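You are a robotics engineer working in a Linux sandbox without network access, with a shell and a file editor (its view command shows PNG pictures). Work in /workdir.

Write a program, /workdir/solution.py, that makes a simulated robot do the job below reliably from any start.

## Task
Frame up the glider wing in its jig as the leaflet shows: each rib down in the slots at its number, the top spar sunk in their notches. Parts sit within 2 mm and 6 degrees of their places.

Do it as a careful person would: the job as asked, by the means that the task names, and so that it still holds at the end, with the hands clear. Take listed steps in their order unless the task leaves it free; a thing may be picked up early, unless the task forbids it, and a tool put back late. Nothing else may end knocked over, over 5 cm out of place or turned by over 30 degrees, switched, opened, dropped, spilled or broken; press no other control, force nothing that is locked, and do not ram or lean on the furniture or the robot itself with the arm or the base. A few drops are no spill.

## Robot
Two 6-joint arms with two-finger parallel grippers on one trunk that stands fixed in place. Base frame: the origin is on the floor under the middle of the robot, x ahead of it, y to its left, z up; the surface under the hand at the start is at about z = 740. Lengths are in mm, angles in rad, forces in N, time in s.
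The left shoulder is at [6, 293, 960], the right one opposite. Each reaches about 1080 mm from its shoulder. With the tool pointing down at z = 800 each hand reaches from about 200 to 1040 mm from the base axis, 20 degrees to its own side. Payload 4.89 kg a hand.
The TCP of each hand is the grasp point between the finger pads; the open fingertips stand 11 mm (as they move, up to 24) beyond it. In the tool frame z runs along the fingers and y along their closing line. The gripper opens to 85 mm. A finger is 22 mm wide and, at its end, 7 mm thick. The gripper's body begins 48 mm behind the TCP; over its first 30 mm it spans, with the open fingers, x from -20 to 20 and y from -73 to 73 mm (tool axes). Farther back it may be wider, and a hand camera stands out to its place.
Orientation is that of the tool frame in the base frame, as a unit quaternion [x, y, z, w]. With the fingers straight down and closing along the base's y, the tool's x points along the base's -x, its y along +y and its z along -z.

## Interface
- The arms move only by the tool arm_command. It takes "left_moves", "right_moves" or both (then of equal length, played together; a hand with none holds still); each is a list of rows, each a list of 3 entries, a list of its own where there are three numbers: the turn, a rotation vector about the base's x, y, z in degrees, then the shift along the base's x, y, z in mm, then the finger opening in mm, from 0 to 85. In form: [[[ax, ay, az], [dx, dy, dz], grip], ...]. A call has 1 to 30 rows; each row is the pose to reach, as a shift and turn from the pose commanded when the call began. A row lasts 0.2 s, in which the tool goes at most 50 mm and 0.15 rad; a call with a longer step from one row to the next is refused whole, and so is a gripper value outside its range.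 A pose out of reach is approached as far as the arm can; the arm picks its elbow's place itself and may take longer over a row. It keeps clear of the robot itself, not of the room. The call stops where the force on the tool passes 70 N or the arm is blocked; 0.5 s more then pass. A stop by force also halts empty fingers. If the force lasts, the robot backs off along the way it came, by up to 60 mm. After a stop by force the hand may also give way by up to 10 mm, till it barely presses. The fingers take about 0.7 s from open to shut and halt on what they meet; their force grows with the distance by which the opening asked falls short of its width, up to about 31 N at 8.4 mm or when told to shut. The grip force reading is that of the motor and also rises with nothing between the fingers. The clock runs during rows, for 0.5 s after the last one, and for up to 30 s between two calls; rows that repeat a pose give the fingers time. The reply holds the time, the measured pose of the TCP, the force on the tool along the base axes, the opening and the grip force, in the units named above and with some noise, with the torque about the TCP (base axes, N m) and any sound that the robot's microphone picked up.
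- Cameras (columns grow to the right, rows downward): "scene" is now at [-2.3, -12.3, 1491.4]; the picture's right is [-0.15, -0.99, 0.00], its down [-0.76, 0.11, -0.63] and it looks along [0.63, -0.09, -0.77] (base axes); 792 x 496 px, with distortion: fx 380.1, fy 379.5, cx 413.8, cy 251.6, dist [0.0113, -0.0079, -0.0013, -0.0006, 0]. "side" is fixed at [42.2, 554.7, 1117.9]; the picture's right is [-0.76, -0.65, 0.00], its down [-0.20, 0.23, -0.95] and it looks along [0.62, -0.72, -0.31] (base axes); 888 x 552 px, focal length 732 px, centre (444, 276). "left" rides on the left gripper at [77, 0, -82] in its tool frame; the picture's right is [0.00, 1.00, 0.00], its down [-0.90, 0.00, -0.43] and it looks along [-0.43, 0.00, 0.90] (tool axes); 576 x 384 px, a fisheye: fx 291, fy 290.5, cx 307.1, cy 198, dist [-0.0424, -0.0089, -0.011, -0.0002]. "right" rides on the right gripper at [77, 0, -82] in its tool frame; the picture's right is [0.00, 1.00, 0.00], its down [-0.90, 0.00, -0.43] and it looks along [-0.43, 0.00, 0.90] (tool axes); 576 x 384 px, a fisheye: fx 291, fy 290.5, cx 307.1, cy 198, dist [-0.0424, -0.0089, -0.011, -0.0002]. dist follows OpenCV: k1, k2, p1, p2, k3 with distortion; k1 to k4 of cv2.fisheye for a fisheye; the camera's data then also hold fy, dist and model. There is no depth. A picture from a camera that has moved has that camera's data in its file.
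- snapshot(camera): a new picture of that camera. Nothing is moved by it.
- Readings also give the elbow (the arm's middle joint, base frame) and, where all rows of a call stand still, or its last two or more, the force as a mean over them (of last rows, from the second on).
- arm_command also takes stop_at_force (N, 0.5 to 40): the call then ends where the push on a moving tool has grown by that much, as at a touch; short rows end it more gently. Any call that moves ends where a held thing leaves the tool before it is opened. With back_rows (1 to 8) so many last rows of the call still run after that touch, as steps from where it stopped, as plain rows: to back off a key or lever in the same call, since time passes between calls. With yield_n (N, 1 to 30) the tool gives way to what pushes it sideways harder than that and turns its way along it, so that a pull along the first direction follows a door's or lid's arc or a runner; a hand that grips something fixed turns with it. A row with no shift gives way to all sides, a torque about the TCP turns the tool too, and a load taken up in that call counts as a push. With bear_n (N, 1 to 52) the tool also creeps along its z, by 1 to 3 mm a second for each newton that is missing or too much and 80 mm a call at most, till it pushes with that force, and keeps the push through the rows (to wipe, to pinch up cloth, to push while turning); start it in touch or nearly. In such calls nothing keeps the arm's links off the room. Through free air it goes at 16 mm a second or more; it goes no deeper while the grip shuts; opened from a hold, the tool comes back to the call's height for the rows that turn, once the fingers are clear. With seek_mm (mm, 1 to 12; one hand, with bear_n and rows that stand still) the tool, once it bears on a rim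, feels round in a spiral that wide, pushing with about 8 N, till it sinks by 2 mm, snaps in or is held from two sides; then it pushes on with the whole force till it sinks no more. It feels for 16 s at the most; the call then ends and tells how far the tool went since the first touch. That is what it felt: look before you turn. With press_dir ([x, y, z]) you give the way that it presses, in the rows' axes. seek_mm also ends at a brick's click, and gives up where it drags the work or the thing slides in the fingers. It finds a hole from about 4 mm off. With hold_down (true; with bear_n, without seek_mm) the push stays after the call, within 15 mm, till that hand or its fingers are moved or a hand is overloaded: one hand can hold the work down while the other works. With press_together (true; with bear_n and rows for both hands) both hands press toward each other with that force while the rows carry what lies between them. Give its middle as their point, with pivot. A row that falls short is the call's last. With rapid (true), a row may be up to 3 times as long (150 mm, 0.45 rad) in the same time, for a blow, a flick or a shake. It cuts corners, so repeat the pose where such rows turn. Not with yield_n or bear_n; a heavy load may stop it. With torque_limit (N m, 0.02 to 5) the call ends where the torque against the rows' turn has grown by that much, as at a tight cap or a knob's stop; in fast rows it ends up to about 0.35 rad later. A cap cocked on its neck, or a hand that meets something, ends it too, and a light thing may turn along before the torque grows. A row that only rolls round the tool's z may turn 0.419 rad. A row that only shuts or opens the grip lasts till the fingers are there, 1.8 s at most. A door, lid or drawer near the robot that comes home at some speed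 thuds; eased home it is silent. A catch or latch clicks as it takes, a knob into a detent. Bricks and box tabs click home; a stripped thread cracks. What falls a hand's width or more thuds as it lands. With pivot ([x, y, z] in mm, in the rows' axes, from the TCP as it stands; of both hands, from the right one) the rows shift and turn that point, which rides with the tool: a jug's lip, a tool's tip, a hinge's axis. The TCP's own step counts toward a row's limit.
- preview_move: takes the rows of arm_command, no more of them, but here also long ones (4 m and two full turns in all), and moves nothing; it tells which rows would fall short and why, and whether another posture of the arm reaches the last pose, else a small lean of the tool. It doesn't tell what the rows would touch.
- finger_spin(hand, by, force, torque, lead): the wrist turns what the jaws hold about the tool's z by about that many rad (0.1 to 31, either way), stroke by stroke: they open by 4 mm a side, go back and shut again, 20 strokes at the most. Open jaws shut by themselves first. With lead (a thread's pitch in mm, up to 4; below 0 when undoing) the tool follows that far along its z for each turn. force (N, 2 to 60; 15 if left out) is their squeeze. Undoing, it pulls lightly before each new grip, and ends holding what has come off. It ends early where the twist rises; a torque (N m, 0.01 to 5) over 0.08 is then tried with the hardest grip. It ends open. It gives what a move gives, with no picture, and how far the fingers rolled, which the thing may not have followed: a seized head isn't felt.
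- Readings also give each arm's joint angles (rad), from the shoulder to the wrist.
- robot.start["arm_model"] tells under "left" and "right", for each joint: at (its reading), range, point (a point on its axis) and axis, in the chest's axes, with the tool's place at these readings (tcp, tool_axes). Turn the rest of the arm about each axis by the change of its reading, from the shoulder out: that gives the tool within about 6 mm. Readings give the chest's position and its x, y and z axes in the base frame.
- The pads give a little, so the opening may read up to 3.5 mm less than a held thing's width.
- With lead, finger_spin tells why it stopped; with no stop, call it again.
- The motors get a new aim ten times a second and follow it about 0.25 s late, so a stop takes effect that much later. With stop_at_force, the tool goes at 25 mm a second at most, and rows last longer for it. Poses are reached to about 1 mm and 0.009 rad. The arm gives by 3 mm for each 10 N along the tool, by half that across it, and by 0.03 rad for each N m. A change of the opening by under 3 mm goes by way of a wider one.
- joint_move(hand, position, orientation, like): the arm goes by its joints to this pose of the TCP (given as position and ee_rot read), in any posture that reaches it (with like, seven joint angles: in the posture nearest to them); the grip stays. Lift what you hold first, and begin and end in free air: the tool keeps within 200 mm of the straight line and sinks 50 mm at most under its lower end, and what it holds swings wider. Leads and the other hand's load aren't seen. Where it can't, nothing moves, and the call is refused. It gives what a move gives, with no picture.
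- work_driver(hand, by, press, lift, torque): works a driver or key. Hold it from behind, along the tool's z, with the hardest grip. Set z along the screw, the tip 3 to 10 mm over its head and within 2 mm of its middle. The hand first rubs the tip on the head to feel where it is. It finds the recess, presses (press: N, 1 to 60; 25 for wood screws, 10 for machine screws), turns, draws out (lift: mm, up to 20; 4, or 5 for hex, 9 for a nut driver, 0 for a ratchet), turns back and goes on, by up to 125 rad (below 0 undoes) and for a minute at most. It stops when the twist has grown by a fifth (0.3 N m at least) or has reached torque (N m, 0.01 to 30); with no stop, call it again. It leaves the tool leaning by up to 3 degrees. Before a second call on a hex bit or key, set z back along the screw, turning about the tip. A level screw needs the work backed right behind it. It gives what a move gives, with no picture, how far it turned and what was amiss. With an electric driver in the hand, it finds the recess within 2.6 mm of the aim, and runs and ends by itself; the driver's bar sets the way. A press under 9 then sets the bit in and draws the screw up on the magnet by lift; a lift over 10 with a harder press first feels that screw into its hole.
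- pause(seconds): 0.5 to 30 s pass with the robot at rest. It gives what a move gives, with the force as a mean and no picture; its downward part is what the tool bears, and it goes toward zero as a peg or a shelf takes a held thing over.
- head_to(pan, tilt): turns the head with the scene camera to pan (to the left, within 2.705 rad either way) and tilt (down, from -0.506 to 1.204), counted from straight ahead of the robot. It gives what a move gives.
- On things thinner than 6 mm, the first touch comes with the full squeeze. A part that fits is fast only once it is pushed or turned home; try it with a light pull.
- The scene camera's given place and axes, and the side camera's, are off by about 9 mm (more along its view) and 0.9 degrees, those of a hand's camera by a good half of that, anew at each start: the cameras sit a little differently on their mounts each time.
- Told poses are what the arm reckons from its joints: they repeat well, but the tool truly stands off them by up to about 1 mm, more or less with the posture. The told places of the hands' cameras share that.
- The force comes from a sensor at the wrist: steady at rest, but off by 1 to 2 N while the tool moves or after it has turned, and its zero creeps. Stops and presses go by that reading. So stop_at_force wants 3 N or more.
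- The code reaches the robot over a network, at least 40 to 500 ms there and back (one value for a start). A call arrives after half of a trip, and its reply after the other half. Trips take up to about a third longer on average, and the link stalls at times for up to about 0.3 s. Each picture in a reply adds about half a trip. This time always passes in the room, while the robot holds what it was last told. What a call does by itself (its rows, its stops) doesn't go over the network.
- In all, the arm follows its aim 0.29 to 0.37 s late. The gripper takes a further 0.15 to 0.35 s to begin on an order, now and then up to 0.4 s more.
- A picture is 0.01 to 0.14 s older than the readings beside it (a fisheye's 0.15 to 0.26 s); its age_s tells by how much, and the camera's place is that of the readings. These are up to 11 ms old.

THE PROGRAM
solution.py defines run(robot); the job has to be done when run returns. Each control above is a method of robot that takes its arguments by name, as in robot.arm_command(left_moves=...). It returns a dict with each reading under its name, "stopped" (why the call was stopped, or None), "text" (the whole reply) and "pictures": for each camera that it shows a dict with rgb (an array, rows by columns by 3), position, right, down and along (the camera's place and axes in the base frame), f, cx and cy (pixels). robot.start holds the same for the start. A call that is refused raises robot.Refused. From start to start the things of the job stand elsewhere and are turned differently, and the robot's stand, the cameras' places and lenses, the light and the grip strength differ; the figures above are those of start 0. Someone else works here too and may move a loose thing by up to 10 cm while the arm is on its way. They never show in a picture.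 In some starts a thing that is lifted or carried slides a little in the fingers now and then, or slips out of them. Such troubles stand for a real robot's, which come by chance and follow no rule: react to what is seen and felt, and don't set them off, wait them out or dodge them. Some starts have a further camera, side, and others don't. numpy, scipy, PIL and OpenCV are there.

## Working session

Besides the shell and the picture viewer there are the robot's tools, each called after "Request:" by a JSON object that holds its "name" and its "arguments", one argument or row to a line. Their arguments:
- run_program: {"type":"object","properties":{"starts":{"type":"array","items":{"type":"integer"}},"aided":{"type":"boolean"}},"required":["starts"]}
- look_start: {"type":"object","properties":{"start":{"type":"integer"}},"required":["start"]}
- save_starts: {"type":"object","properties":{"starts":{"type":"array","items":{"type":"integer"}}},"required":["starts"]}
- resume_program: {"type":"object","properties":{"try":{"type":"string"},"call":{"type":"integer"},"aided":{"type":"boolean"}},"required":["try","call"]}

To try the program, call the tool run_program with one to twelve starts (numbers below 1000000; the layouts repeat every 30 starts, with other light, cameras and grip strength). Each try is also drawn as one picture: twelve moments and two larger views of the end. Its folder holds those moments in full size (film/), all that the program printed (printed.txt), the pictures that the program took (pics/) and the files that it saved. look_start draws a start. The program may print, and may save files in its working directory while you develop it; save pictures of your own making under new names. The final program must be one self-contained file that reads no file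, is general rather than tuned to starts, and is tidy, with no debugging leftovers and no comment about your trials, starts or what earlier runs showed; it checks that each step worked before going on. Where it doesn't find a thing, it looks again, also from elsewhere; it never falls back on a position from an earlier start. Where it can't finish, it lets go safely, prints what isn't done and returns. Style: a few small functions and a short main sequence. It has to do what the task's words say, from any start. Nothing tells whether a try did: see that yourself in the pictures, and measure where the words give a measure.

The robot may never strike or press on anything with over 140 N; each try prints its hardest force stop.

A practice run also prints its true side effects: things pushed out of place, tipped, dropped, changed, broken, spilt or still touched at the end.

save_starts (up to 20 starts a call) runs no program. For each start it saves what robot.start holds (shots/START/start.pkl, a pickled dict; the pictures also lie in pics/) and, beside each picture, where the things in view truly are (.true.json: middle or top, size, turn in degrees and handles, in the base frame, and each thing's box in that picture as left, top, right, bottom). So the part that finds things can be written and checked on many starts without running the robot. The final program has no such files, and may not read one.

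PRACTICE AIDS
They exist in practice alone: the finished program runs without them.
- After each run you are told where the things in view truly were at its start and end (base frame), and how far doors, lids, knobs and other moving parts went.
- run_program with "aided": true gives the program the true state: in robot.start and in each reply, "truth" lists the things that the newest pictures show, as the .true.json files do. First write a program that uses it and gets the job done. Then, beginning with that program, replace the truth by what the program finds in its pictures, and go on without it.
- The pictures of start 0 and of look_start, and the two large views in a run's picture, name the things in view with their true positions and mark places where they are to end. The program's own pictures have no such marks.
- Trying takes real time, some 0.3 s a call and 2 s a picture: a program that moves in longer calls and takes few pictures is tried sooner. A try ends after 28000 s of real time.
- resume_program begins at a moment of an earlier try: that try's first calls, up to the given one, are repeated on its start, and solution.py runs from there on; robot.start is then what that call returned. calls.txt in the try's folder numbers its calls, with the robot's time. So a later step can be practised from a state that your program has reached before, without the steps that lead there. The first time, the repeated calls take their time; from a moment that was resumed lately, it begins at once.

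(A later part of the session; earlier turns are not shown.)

View /workdir/pics/a.png

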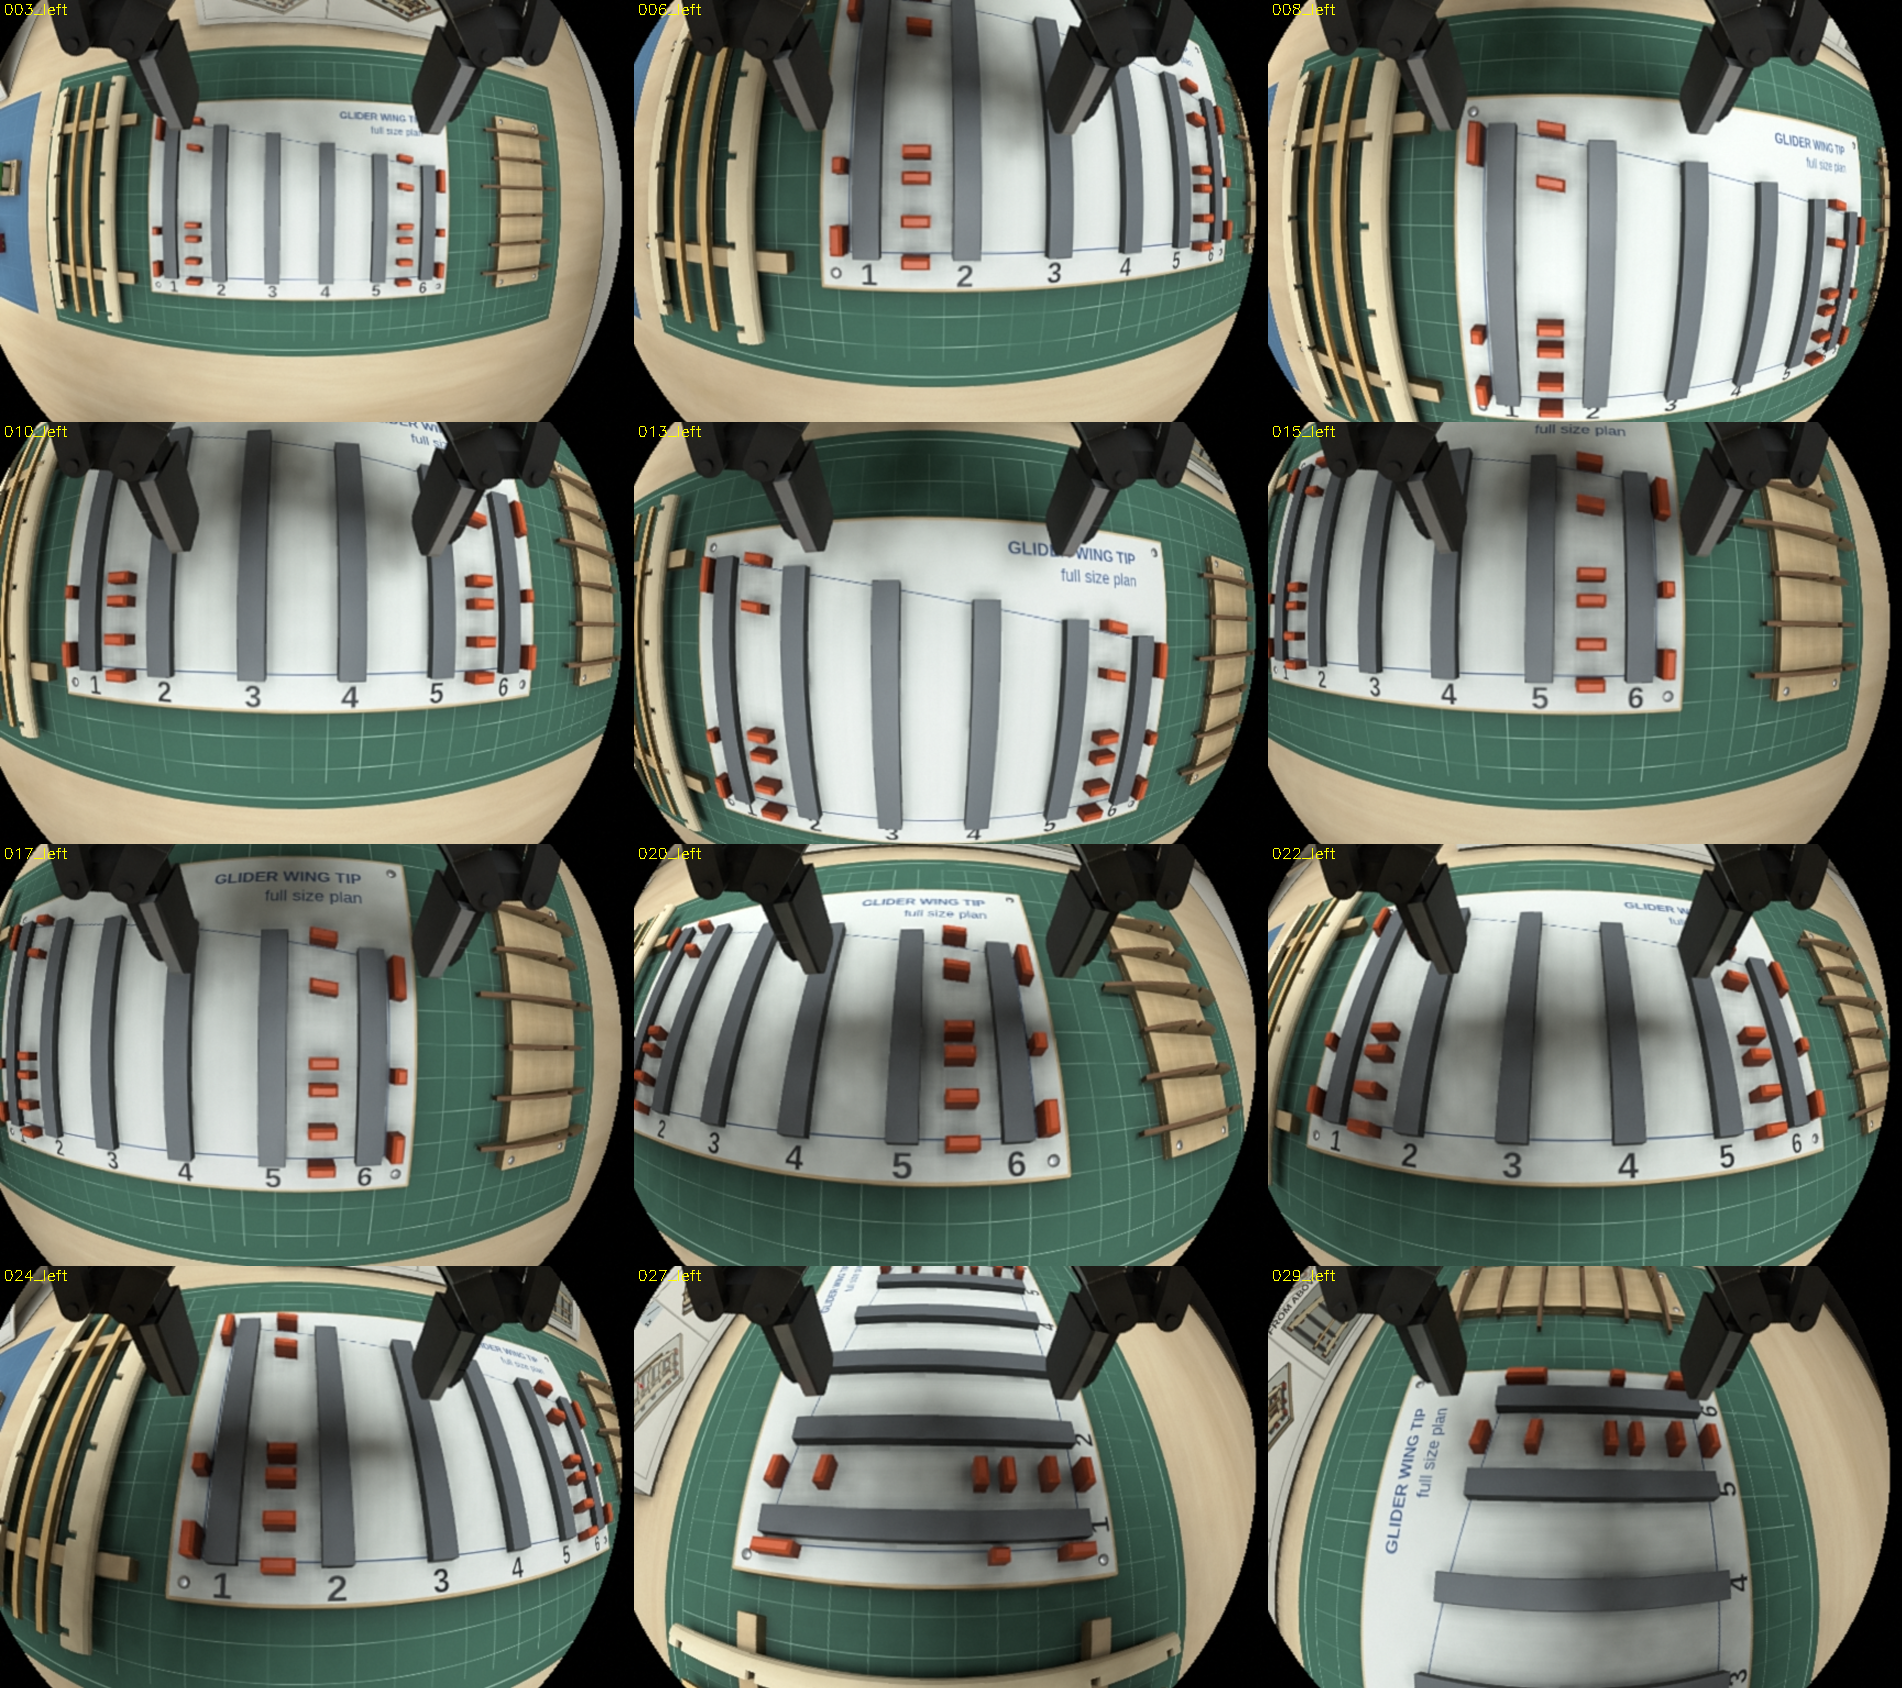

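View /workdir/pics/b.png

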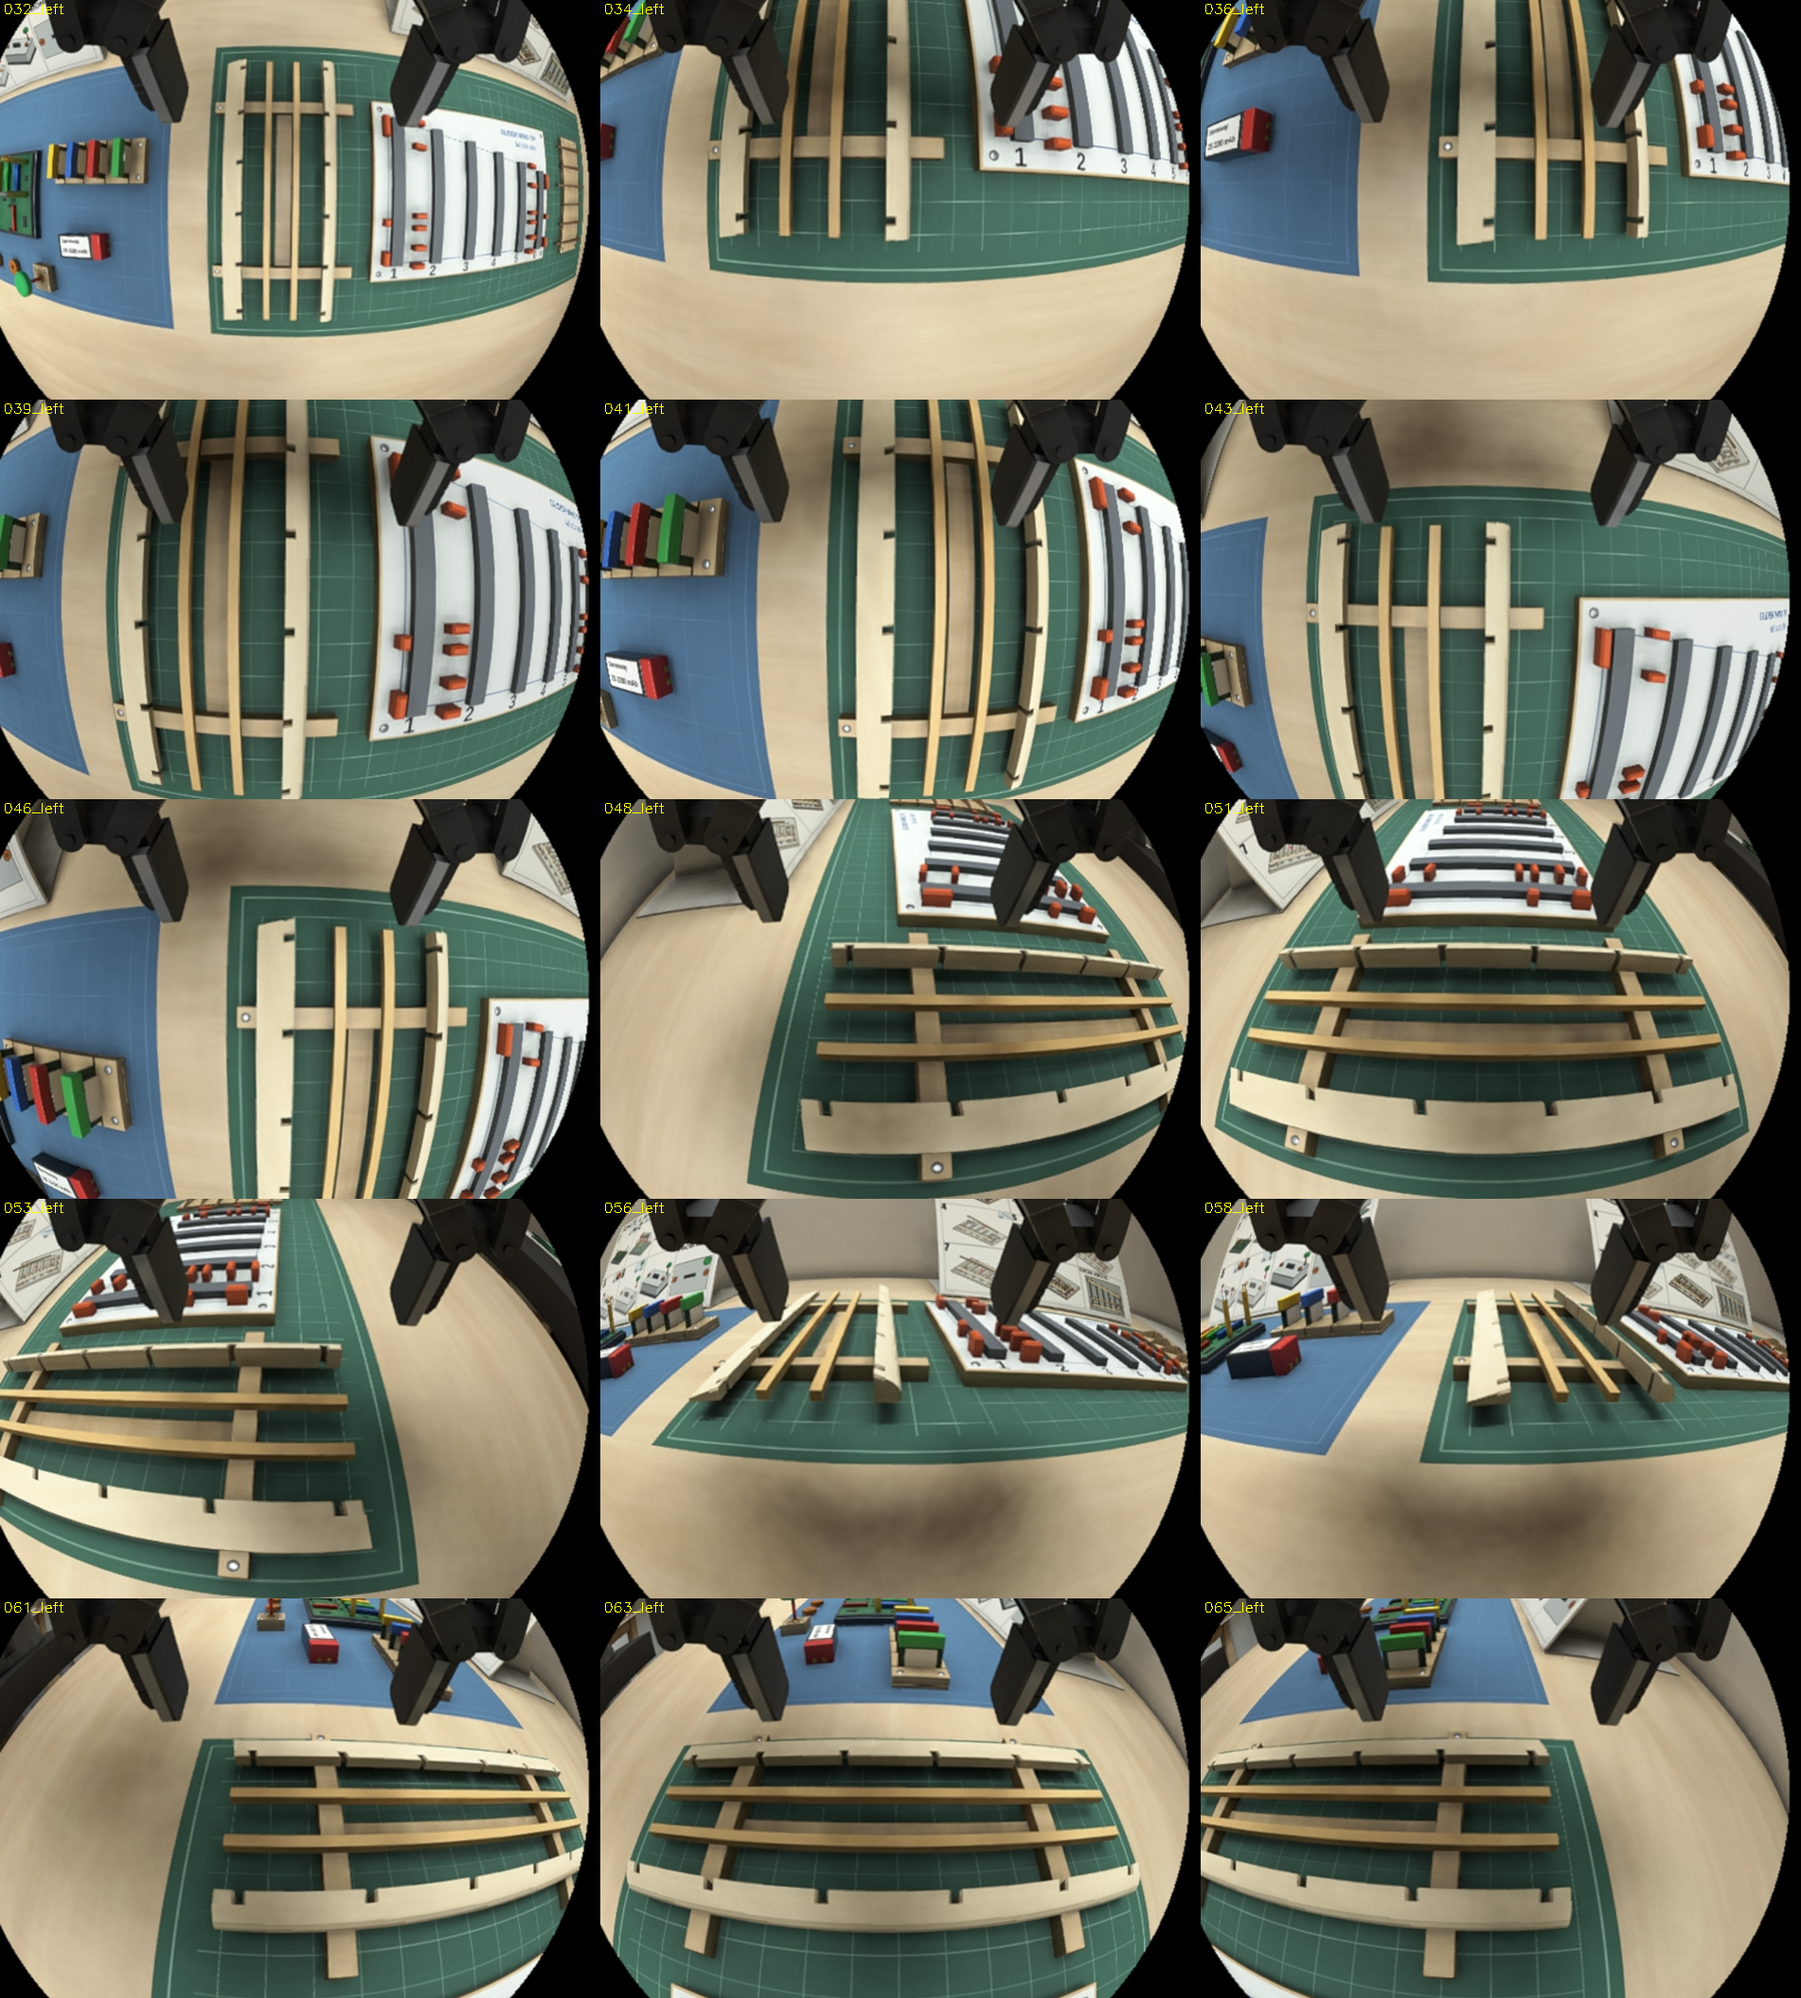

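View /workdir/pics/c.png

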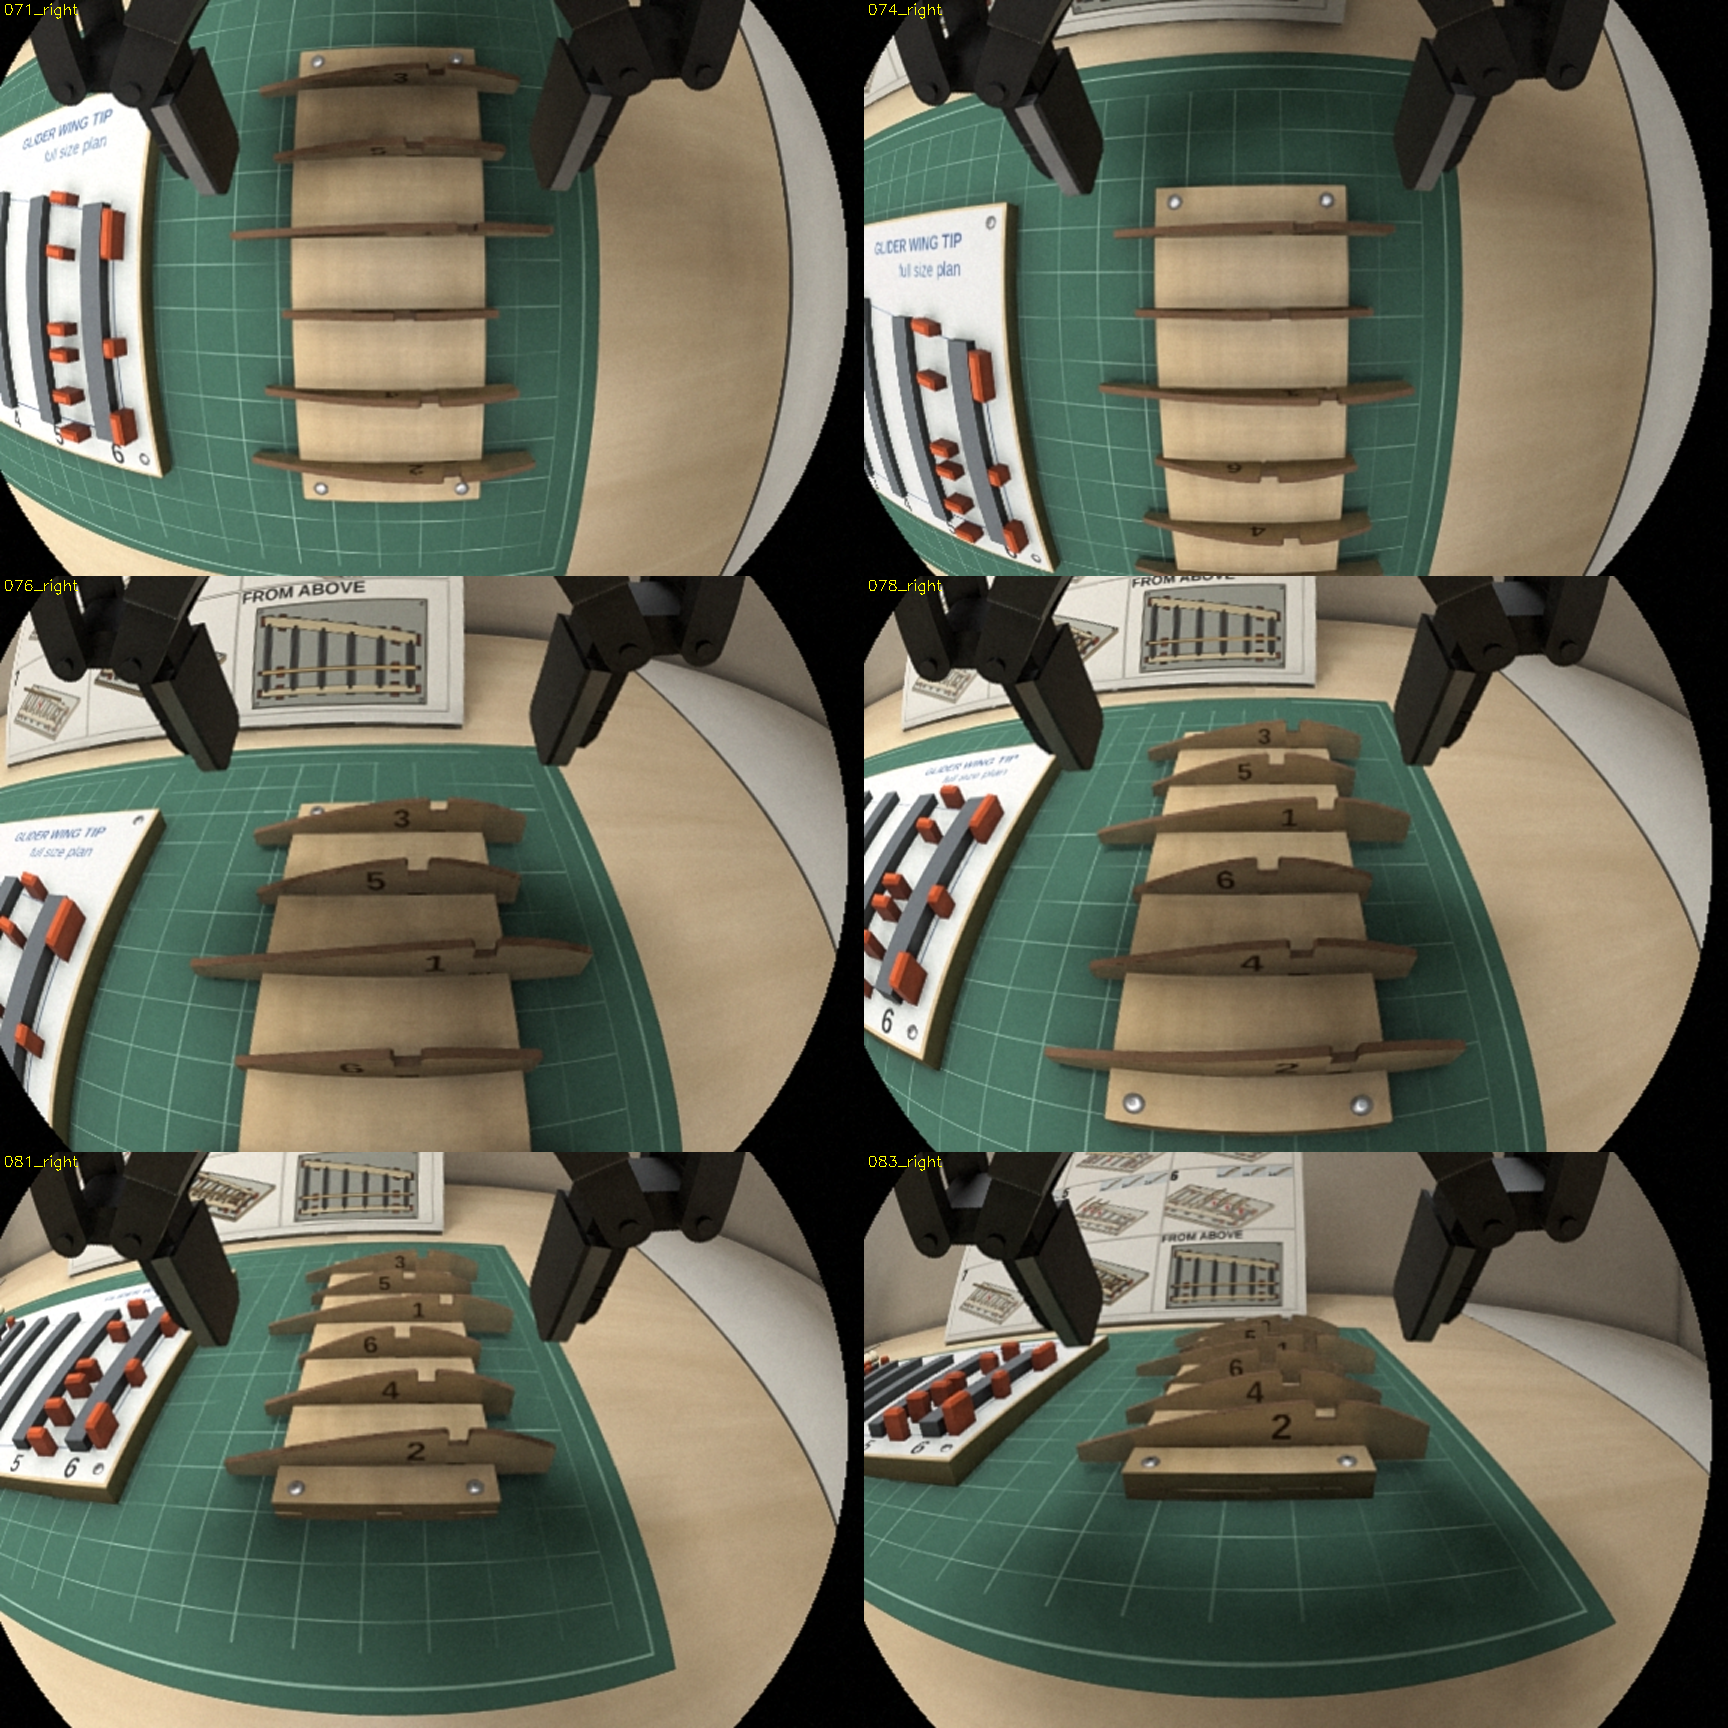

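```bash
cd /workdir; cat > geo.py <<'E'
import numpy as np, cv2, pickle
from scipy.spatial.transform import Rotation as Rot
from scipy.optimize import least_squares
from scipy import ndimage as ndi
def T(R=np.eye(3),p=(0,0,0)):
    M=np.eye(4);M[:3,:3]=R;M[:3,3]=p;return M
def exp6(x): return T(Rot.from_rotvec(x[3:6]).as_matrix(),x[:3])
def log6(M): return np.r_[M[:3,3],Rot.from_matrix(M[:3,:3]).as_rotvec()]
inv=np.linalg.inv
def ap(M,P): return P@M[:3,:3].T+M[:3,3]
def told(p):
    return T(Rot.from_matrix(np.c_[p['right'],p['down'],p['along']]).as_matrix(),p['position'])
def proj(p,C,P):
    q=(P-C[:3,3])@C[:3,:3]
    r=np.hypot(q[...,0],q[...,1])+1e-9; th=np.arctan2(r,q[...,2]); k=p['dist']; t2=th*th
    d=th*(1+t2*(k[0]+t2*(k[1]+t2*(k[2]+t2*k[3]))))/r
    return np.stack([p['cx']+p['f']*d*q[...,0],p['cy']+p['fy']*d*q[...,1]],-1)
def rays(p,C,uv):
    x=(uv[...,0]-p['cx'])/p['f'];y=(uv[...,1]-p['cy'])/p['fy'];d=np.hypot(x,y)+1e-12;th=d.copy();k=p['dist']
    for _ in range(20):
        t2=th*th; th=d/(1+t2*(k[0]+t2*(k[1]+t2*(k[2]+t2*k[3]))))
    return np.stack([np.sin(th)*x/d,np.sin(th)*y/d,np.cos(th)],-1)@C[:3,:3].T
def onz(p,C,uv,z):
    r=rays(p,C,uv); return C[:3,3]+r*((z-C[2,3])/r[...,2])[...,None]
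def plane(p,C,o,a,b,ra,rb,s):
    A,B=np.meshgrid(np.arange(ra[0],ra[1],1/s),np.arange(rb[0],rb[1],1/s))
    uv=proj(p,C,np.array(o)+A[...,None]*np.array(a)+B[...,None]*np.array(b)).astype(np.float32)
    return cv2.remap(p['rgb'][...,::-1],uv[...,0],uv[...,1],cv2.INTER_CUBIC)
E
cat > ba.py <<'E'
from geo import *
V=pickle.load(open('runs/005_start4/views.pkl','rb'))
def reds(p):
    a=p['rgb'].astype(float)+5; m=(a[...,0]>1.6*a[...,1])&(a[...,0]>50)
    n,l,st,c=cv2.connectedComponentsWithStats(m.astype(np.uint8)); return c[1:][st[1:,4]>25]
P0=onz(V[4],told(V[4]),reds(V[4]),754); print(len(P0))
obs=[]
for i in range(12):
    c=reds(V[i]); 
    Q=onz(V[i],told(V[i]),c,754)
    D=np.linalg.norm(Q[:,None]-P0,axis=2); 
    cand=(Q[:,None]-P0)[D<20]
    sh=max(cand,key=lambda s:np.exp(-np.linalg.norm((Q-s)[:,None]-P0,axis=2).min(1)**2/8).sum())
    D=np.linalg.norm((Q-sh)[:,None]-P0,axis=2)
    obs+=[(i,D[j].argmin(),c[j]) for j in range(len(c)) if D[j].min()<4]
def res(x):
    P=x[6:].reshape(-1,3);E=exp6(x[:6]);o=[]
    for i in range(12):
        k=[a for a in obs if a[0]==i]
        o.append(proj(V[i],told(V[i])@E,P[[a[1] for a in k]])-np.array([a[2] for a in k]))
    return np.concatenate(o).ravel()
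r=least_squares(res,np.r_[np.zeros(6),P0.ravel()],loss='cauchy',f_scale=0.7,x_scale='jac')
np.set_printoptions(suppress=True,precision=2)
print(len(obs),r.x[:3],np.degrees(r.x[3:6]),np.median(abs(r.fun)));P=r.x[6:].reshape(-1,3);print(P[np.lexsort((P[:,0],np.round(P[:,1]/20)))])
np.save('EL.npy',r.x[:6])
E=exp6(r.x[:6])
ims=[plane(V[i],told(V[i])@E,[0,0,752],[0,-1,0],[-1,0,0],(-70,260),(-730,-520),3) for i in (0,4)]
cv2.imwrite('pics/a.png',np.hstack(ims))
print(inv(T(V[0]['R'],V[0]['tcp']))@told(V[0]))
print(np.mean([inv(T(v['R'],v['tcp']))@told(v) for v in V],0).tolist())
E
python3 ba.py
```

```text
18
160 [ 4.14 -5.06  2.17] [-0.09  0.02 -0.64] 0.2803603536810435
[[ 557.66 -227.76  762.33]
 [ 595.02 -228.11  760.92]
 [ 645.48 -228.81  759.97]
 [ 547.33 -189.56  760.  ]
 [ 567.57 -188.91  761.39]
 [ 588.55 -189.24  759.86]
 [ 601.37 -189.38  759.68]
 [ 639.09 -189.53  759.1 ]
 [ 666.28 -189.59  758.73]
 [ 547.51   11.04  760.37]
 [ 567.66   11.05  761.09]
 [ 588.7    10.96  760.09]
 [ 601.56   10.86  760.29]
 [ 675.08   11.13  759.8 ]
 [ 702.1    10.91  759.07]
 [ 557.45   49.8   761.83]
 [ 595.23   49.73  761.1 ]
 [ 695.14   49.62  762.09]]
[[ -0.    -0.9   -0.43  76.22]
 [  1.    -0.     0.     0.48]
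 [ -0.    -0.43   0.9  -81.73]
 [  0.     0.     0.     1.  ]]
[[-0.00010508498842344147, -0.9026939263076433, -0.4302816162006615, 76.55653994832323], [0.9999991491533426, -0.00041972766219386756, 0.0006367712549598441, 0.25040197350294374], [-0.0007551379300148244, -0.43028136656570387, 0.9026937212973459, -81.77931441425505], [0.0, 0.0, 0.0, 1.0]]
```

View /workdir/pics/a.png

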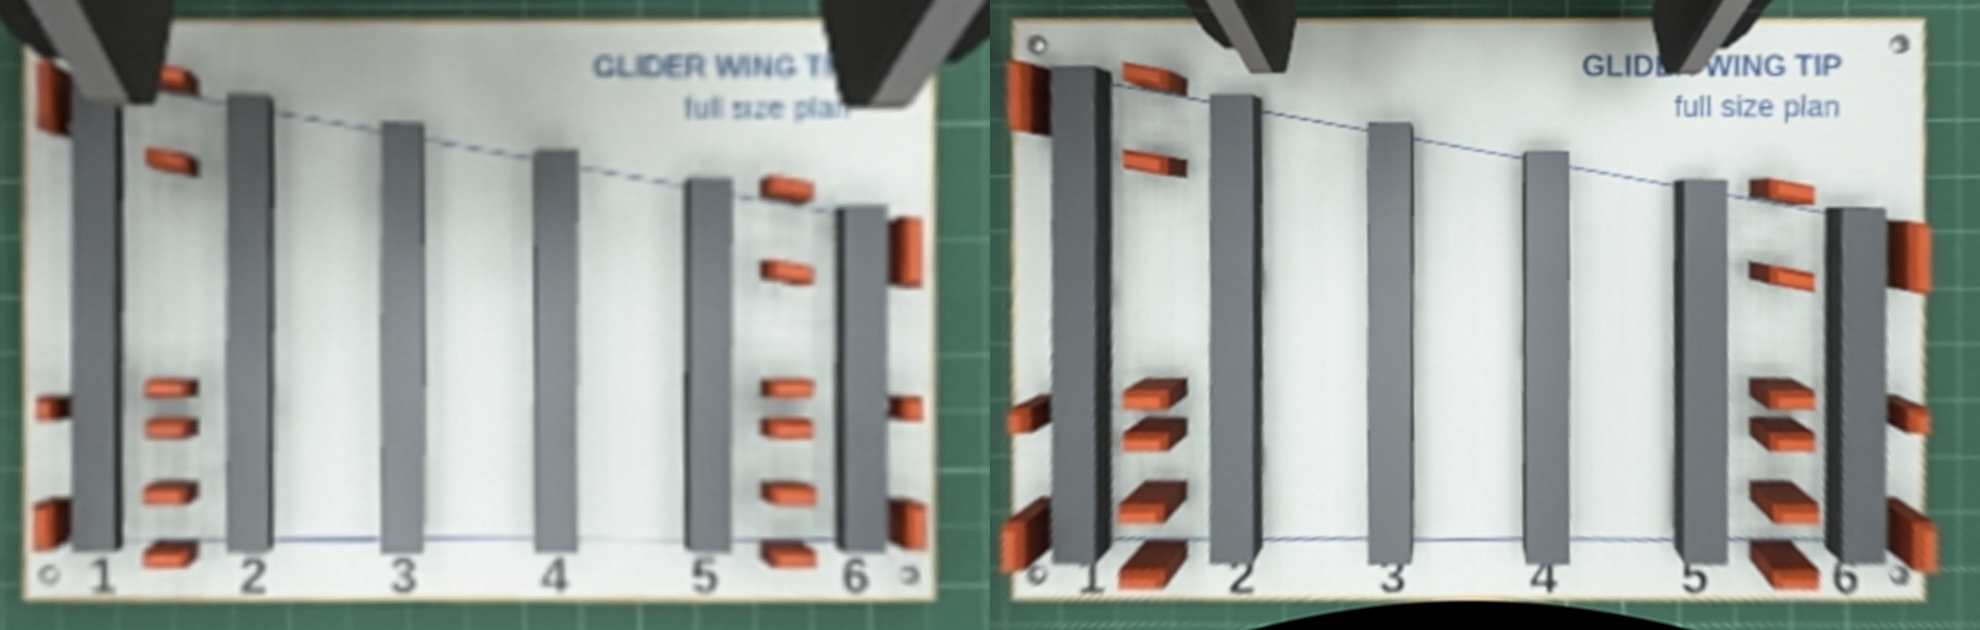

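```bash
cd /workdir; cat > z.py <<'E'
from geo import *
V=pickle.load(open('runs/005_start4/views.pkl','rb'))
E=exp6(np.load('EL.npy'))
def grid(a,ra,rb,s,step=5,sa=1,sb=1):
    a=(255*(a/255.)**0.65).astype(np.uint8)
    for u in range(int(np.ceil(ra[0]/step)*step),int(ra[1]),step):
        for v in range(int(np.ceil(rb[0]/step)*step),int(rb[1]),step):
            cv2.circle(a,(int((u-ra[0])*s),int((v-rb[0])*s)),1,(255,255,0),-1)
            if u%10==0: cv2.putText(a,str(u*sa),(int((u-ra[0])*s)-8,10),0,0.4,(255,0,255),1)
            if v%10==0: cv2.putText(a,str(v*sb),(0,int((v-rb[0])*s)+4),0,0.4,(255,0,255),1)
    return a
def pl(i,o,a,b,ra,rb,s): return grid(plane(V[i],told(V[i])@E,o,a,b,ra,rb,s),ra,rb,s,5,sum(a),sum(b))
if __name__=='__main__':
  r1=np.hstack([pl(22,[491,0,0],[0,-1,0],[0,0,-1],(-150,-95),(-775,-745),14),pl(23,[491,0,0],[0,-1,0],[0,0,-1],(-222,-167),(-775,-745),14)])
  r2=np.hstack([pl(10,[0,19,0],[-1,0,0],[0,0,-1],(-610,-540),(-782,-747),11),pl(1,[0,0,766],[0,-1,0],[-1,0,0],(-62,8),(-575,-540),11)])
  r3=np.hstack([pl(13,[0,0,765],[1,0,0],[0,-1,0],(486,556),(-122,-97),11),pl(14,[0,0,757],[1,0,0],[0,-1,0],(482,552),(-219,-194),11)])
  r4=np.hstack([pl(20,[0,115.5,0],[-1,0,0],[0,0,-1],(-660,-590),(-775,-745),11),pl(25,[0,195,0],[1,0,0],[0,0,-1],(590,660),(-775,-745),11)])
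  cv2.imwrite('pics/a.png',np.vstack([r[:,:1540] for r in (r1,r2,r3,r4)]))
E
python3 z.py
```

```text
(no output)
```

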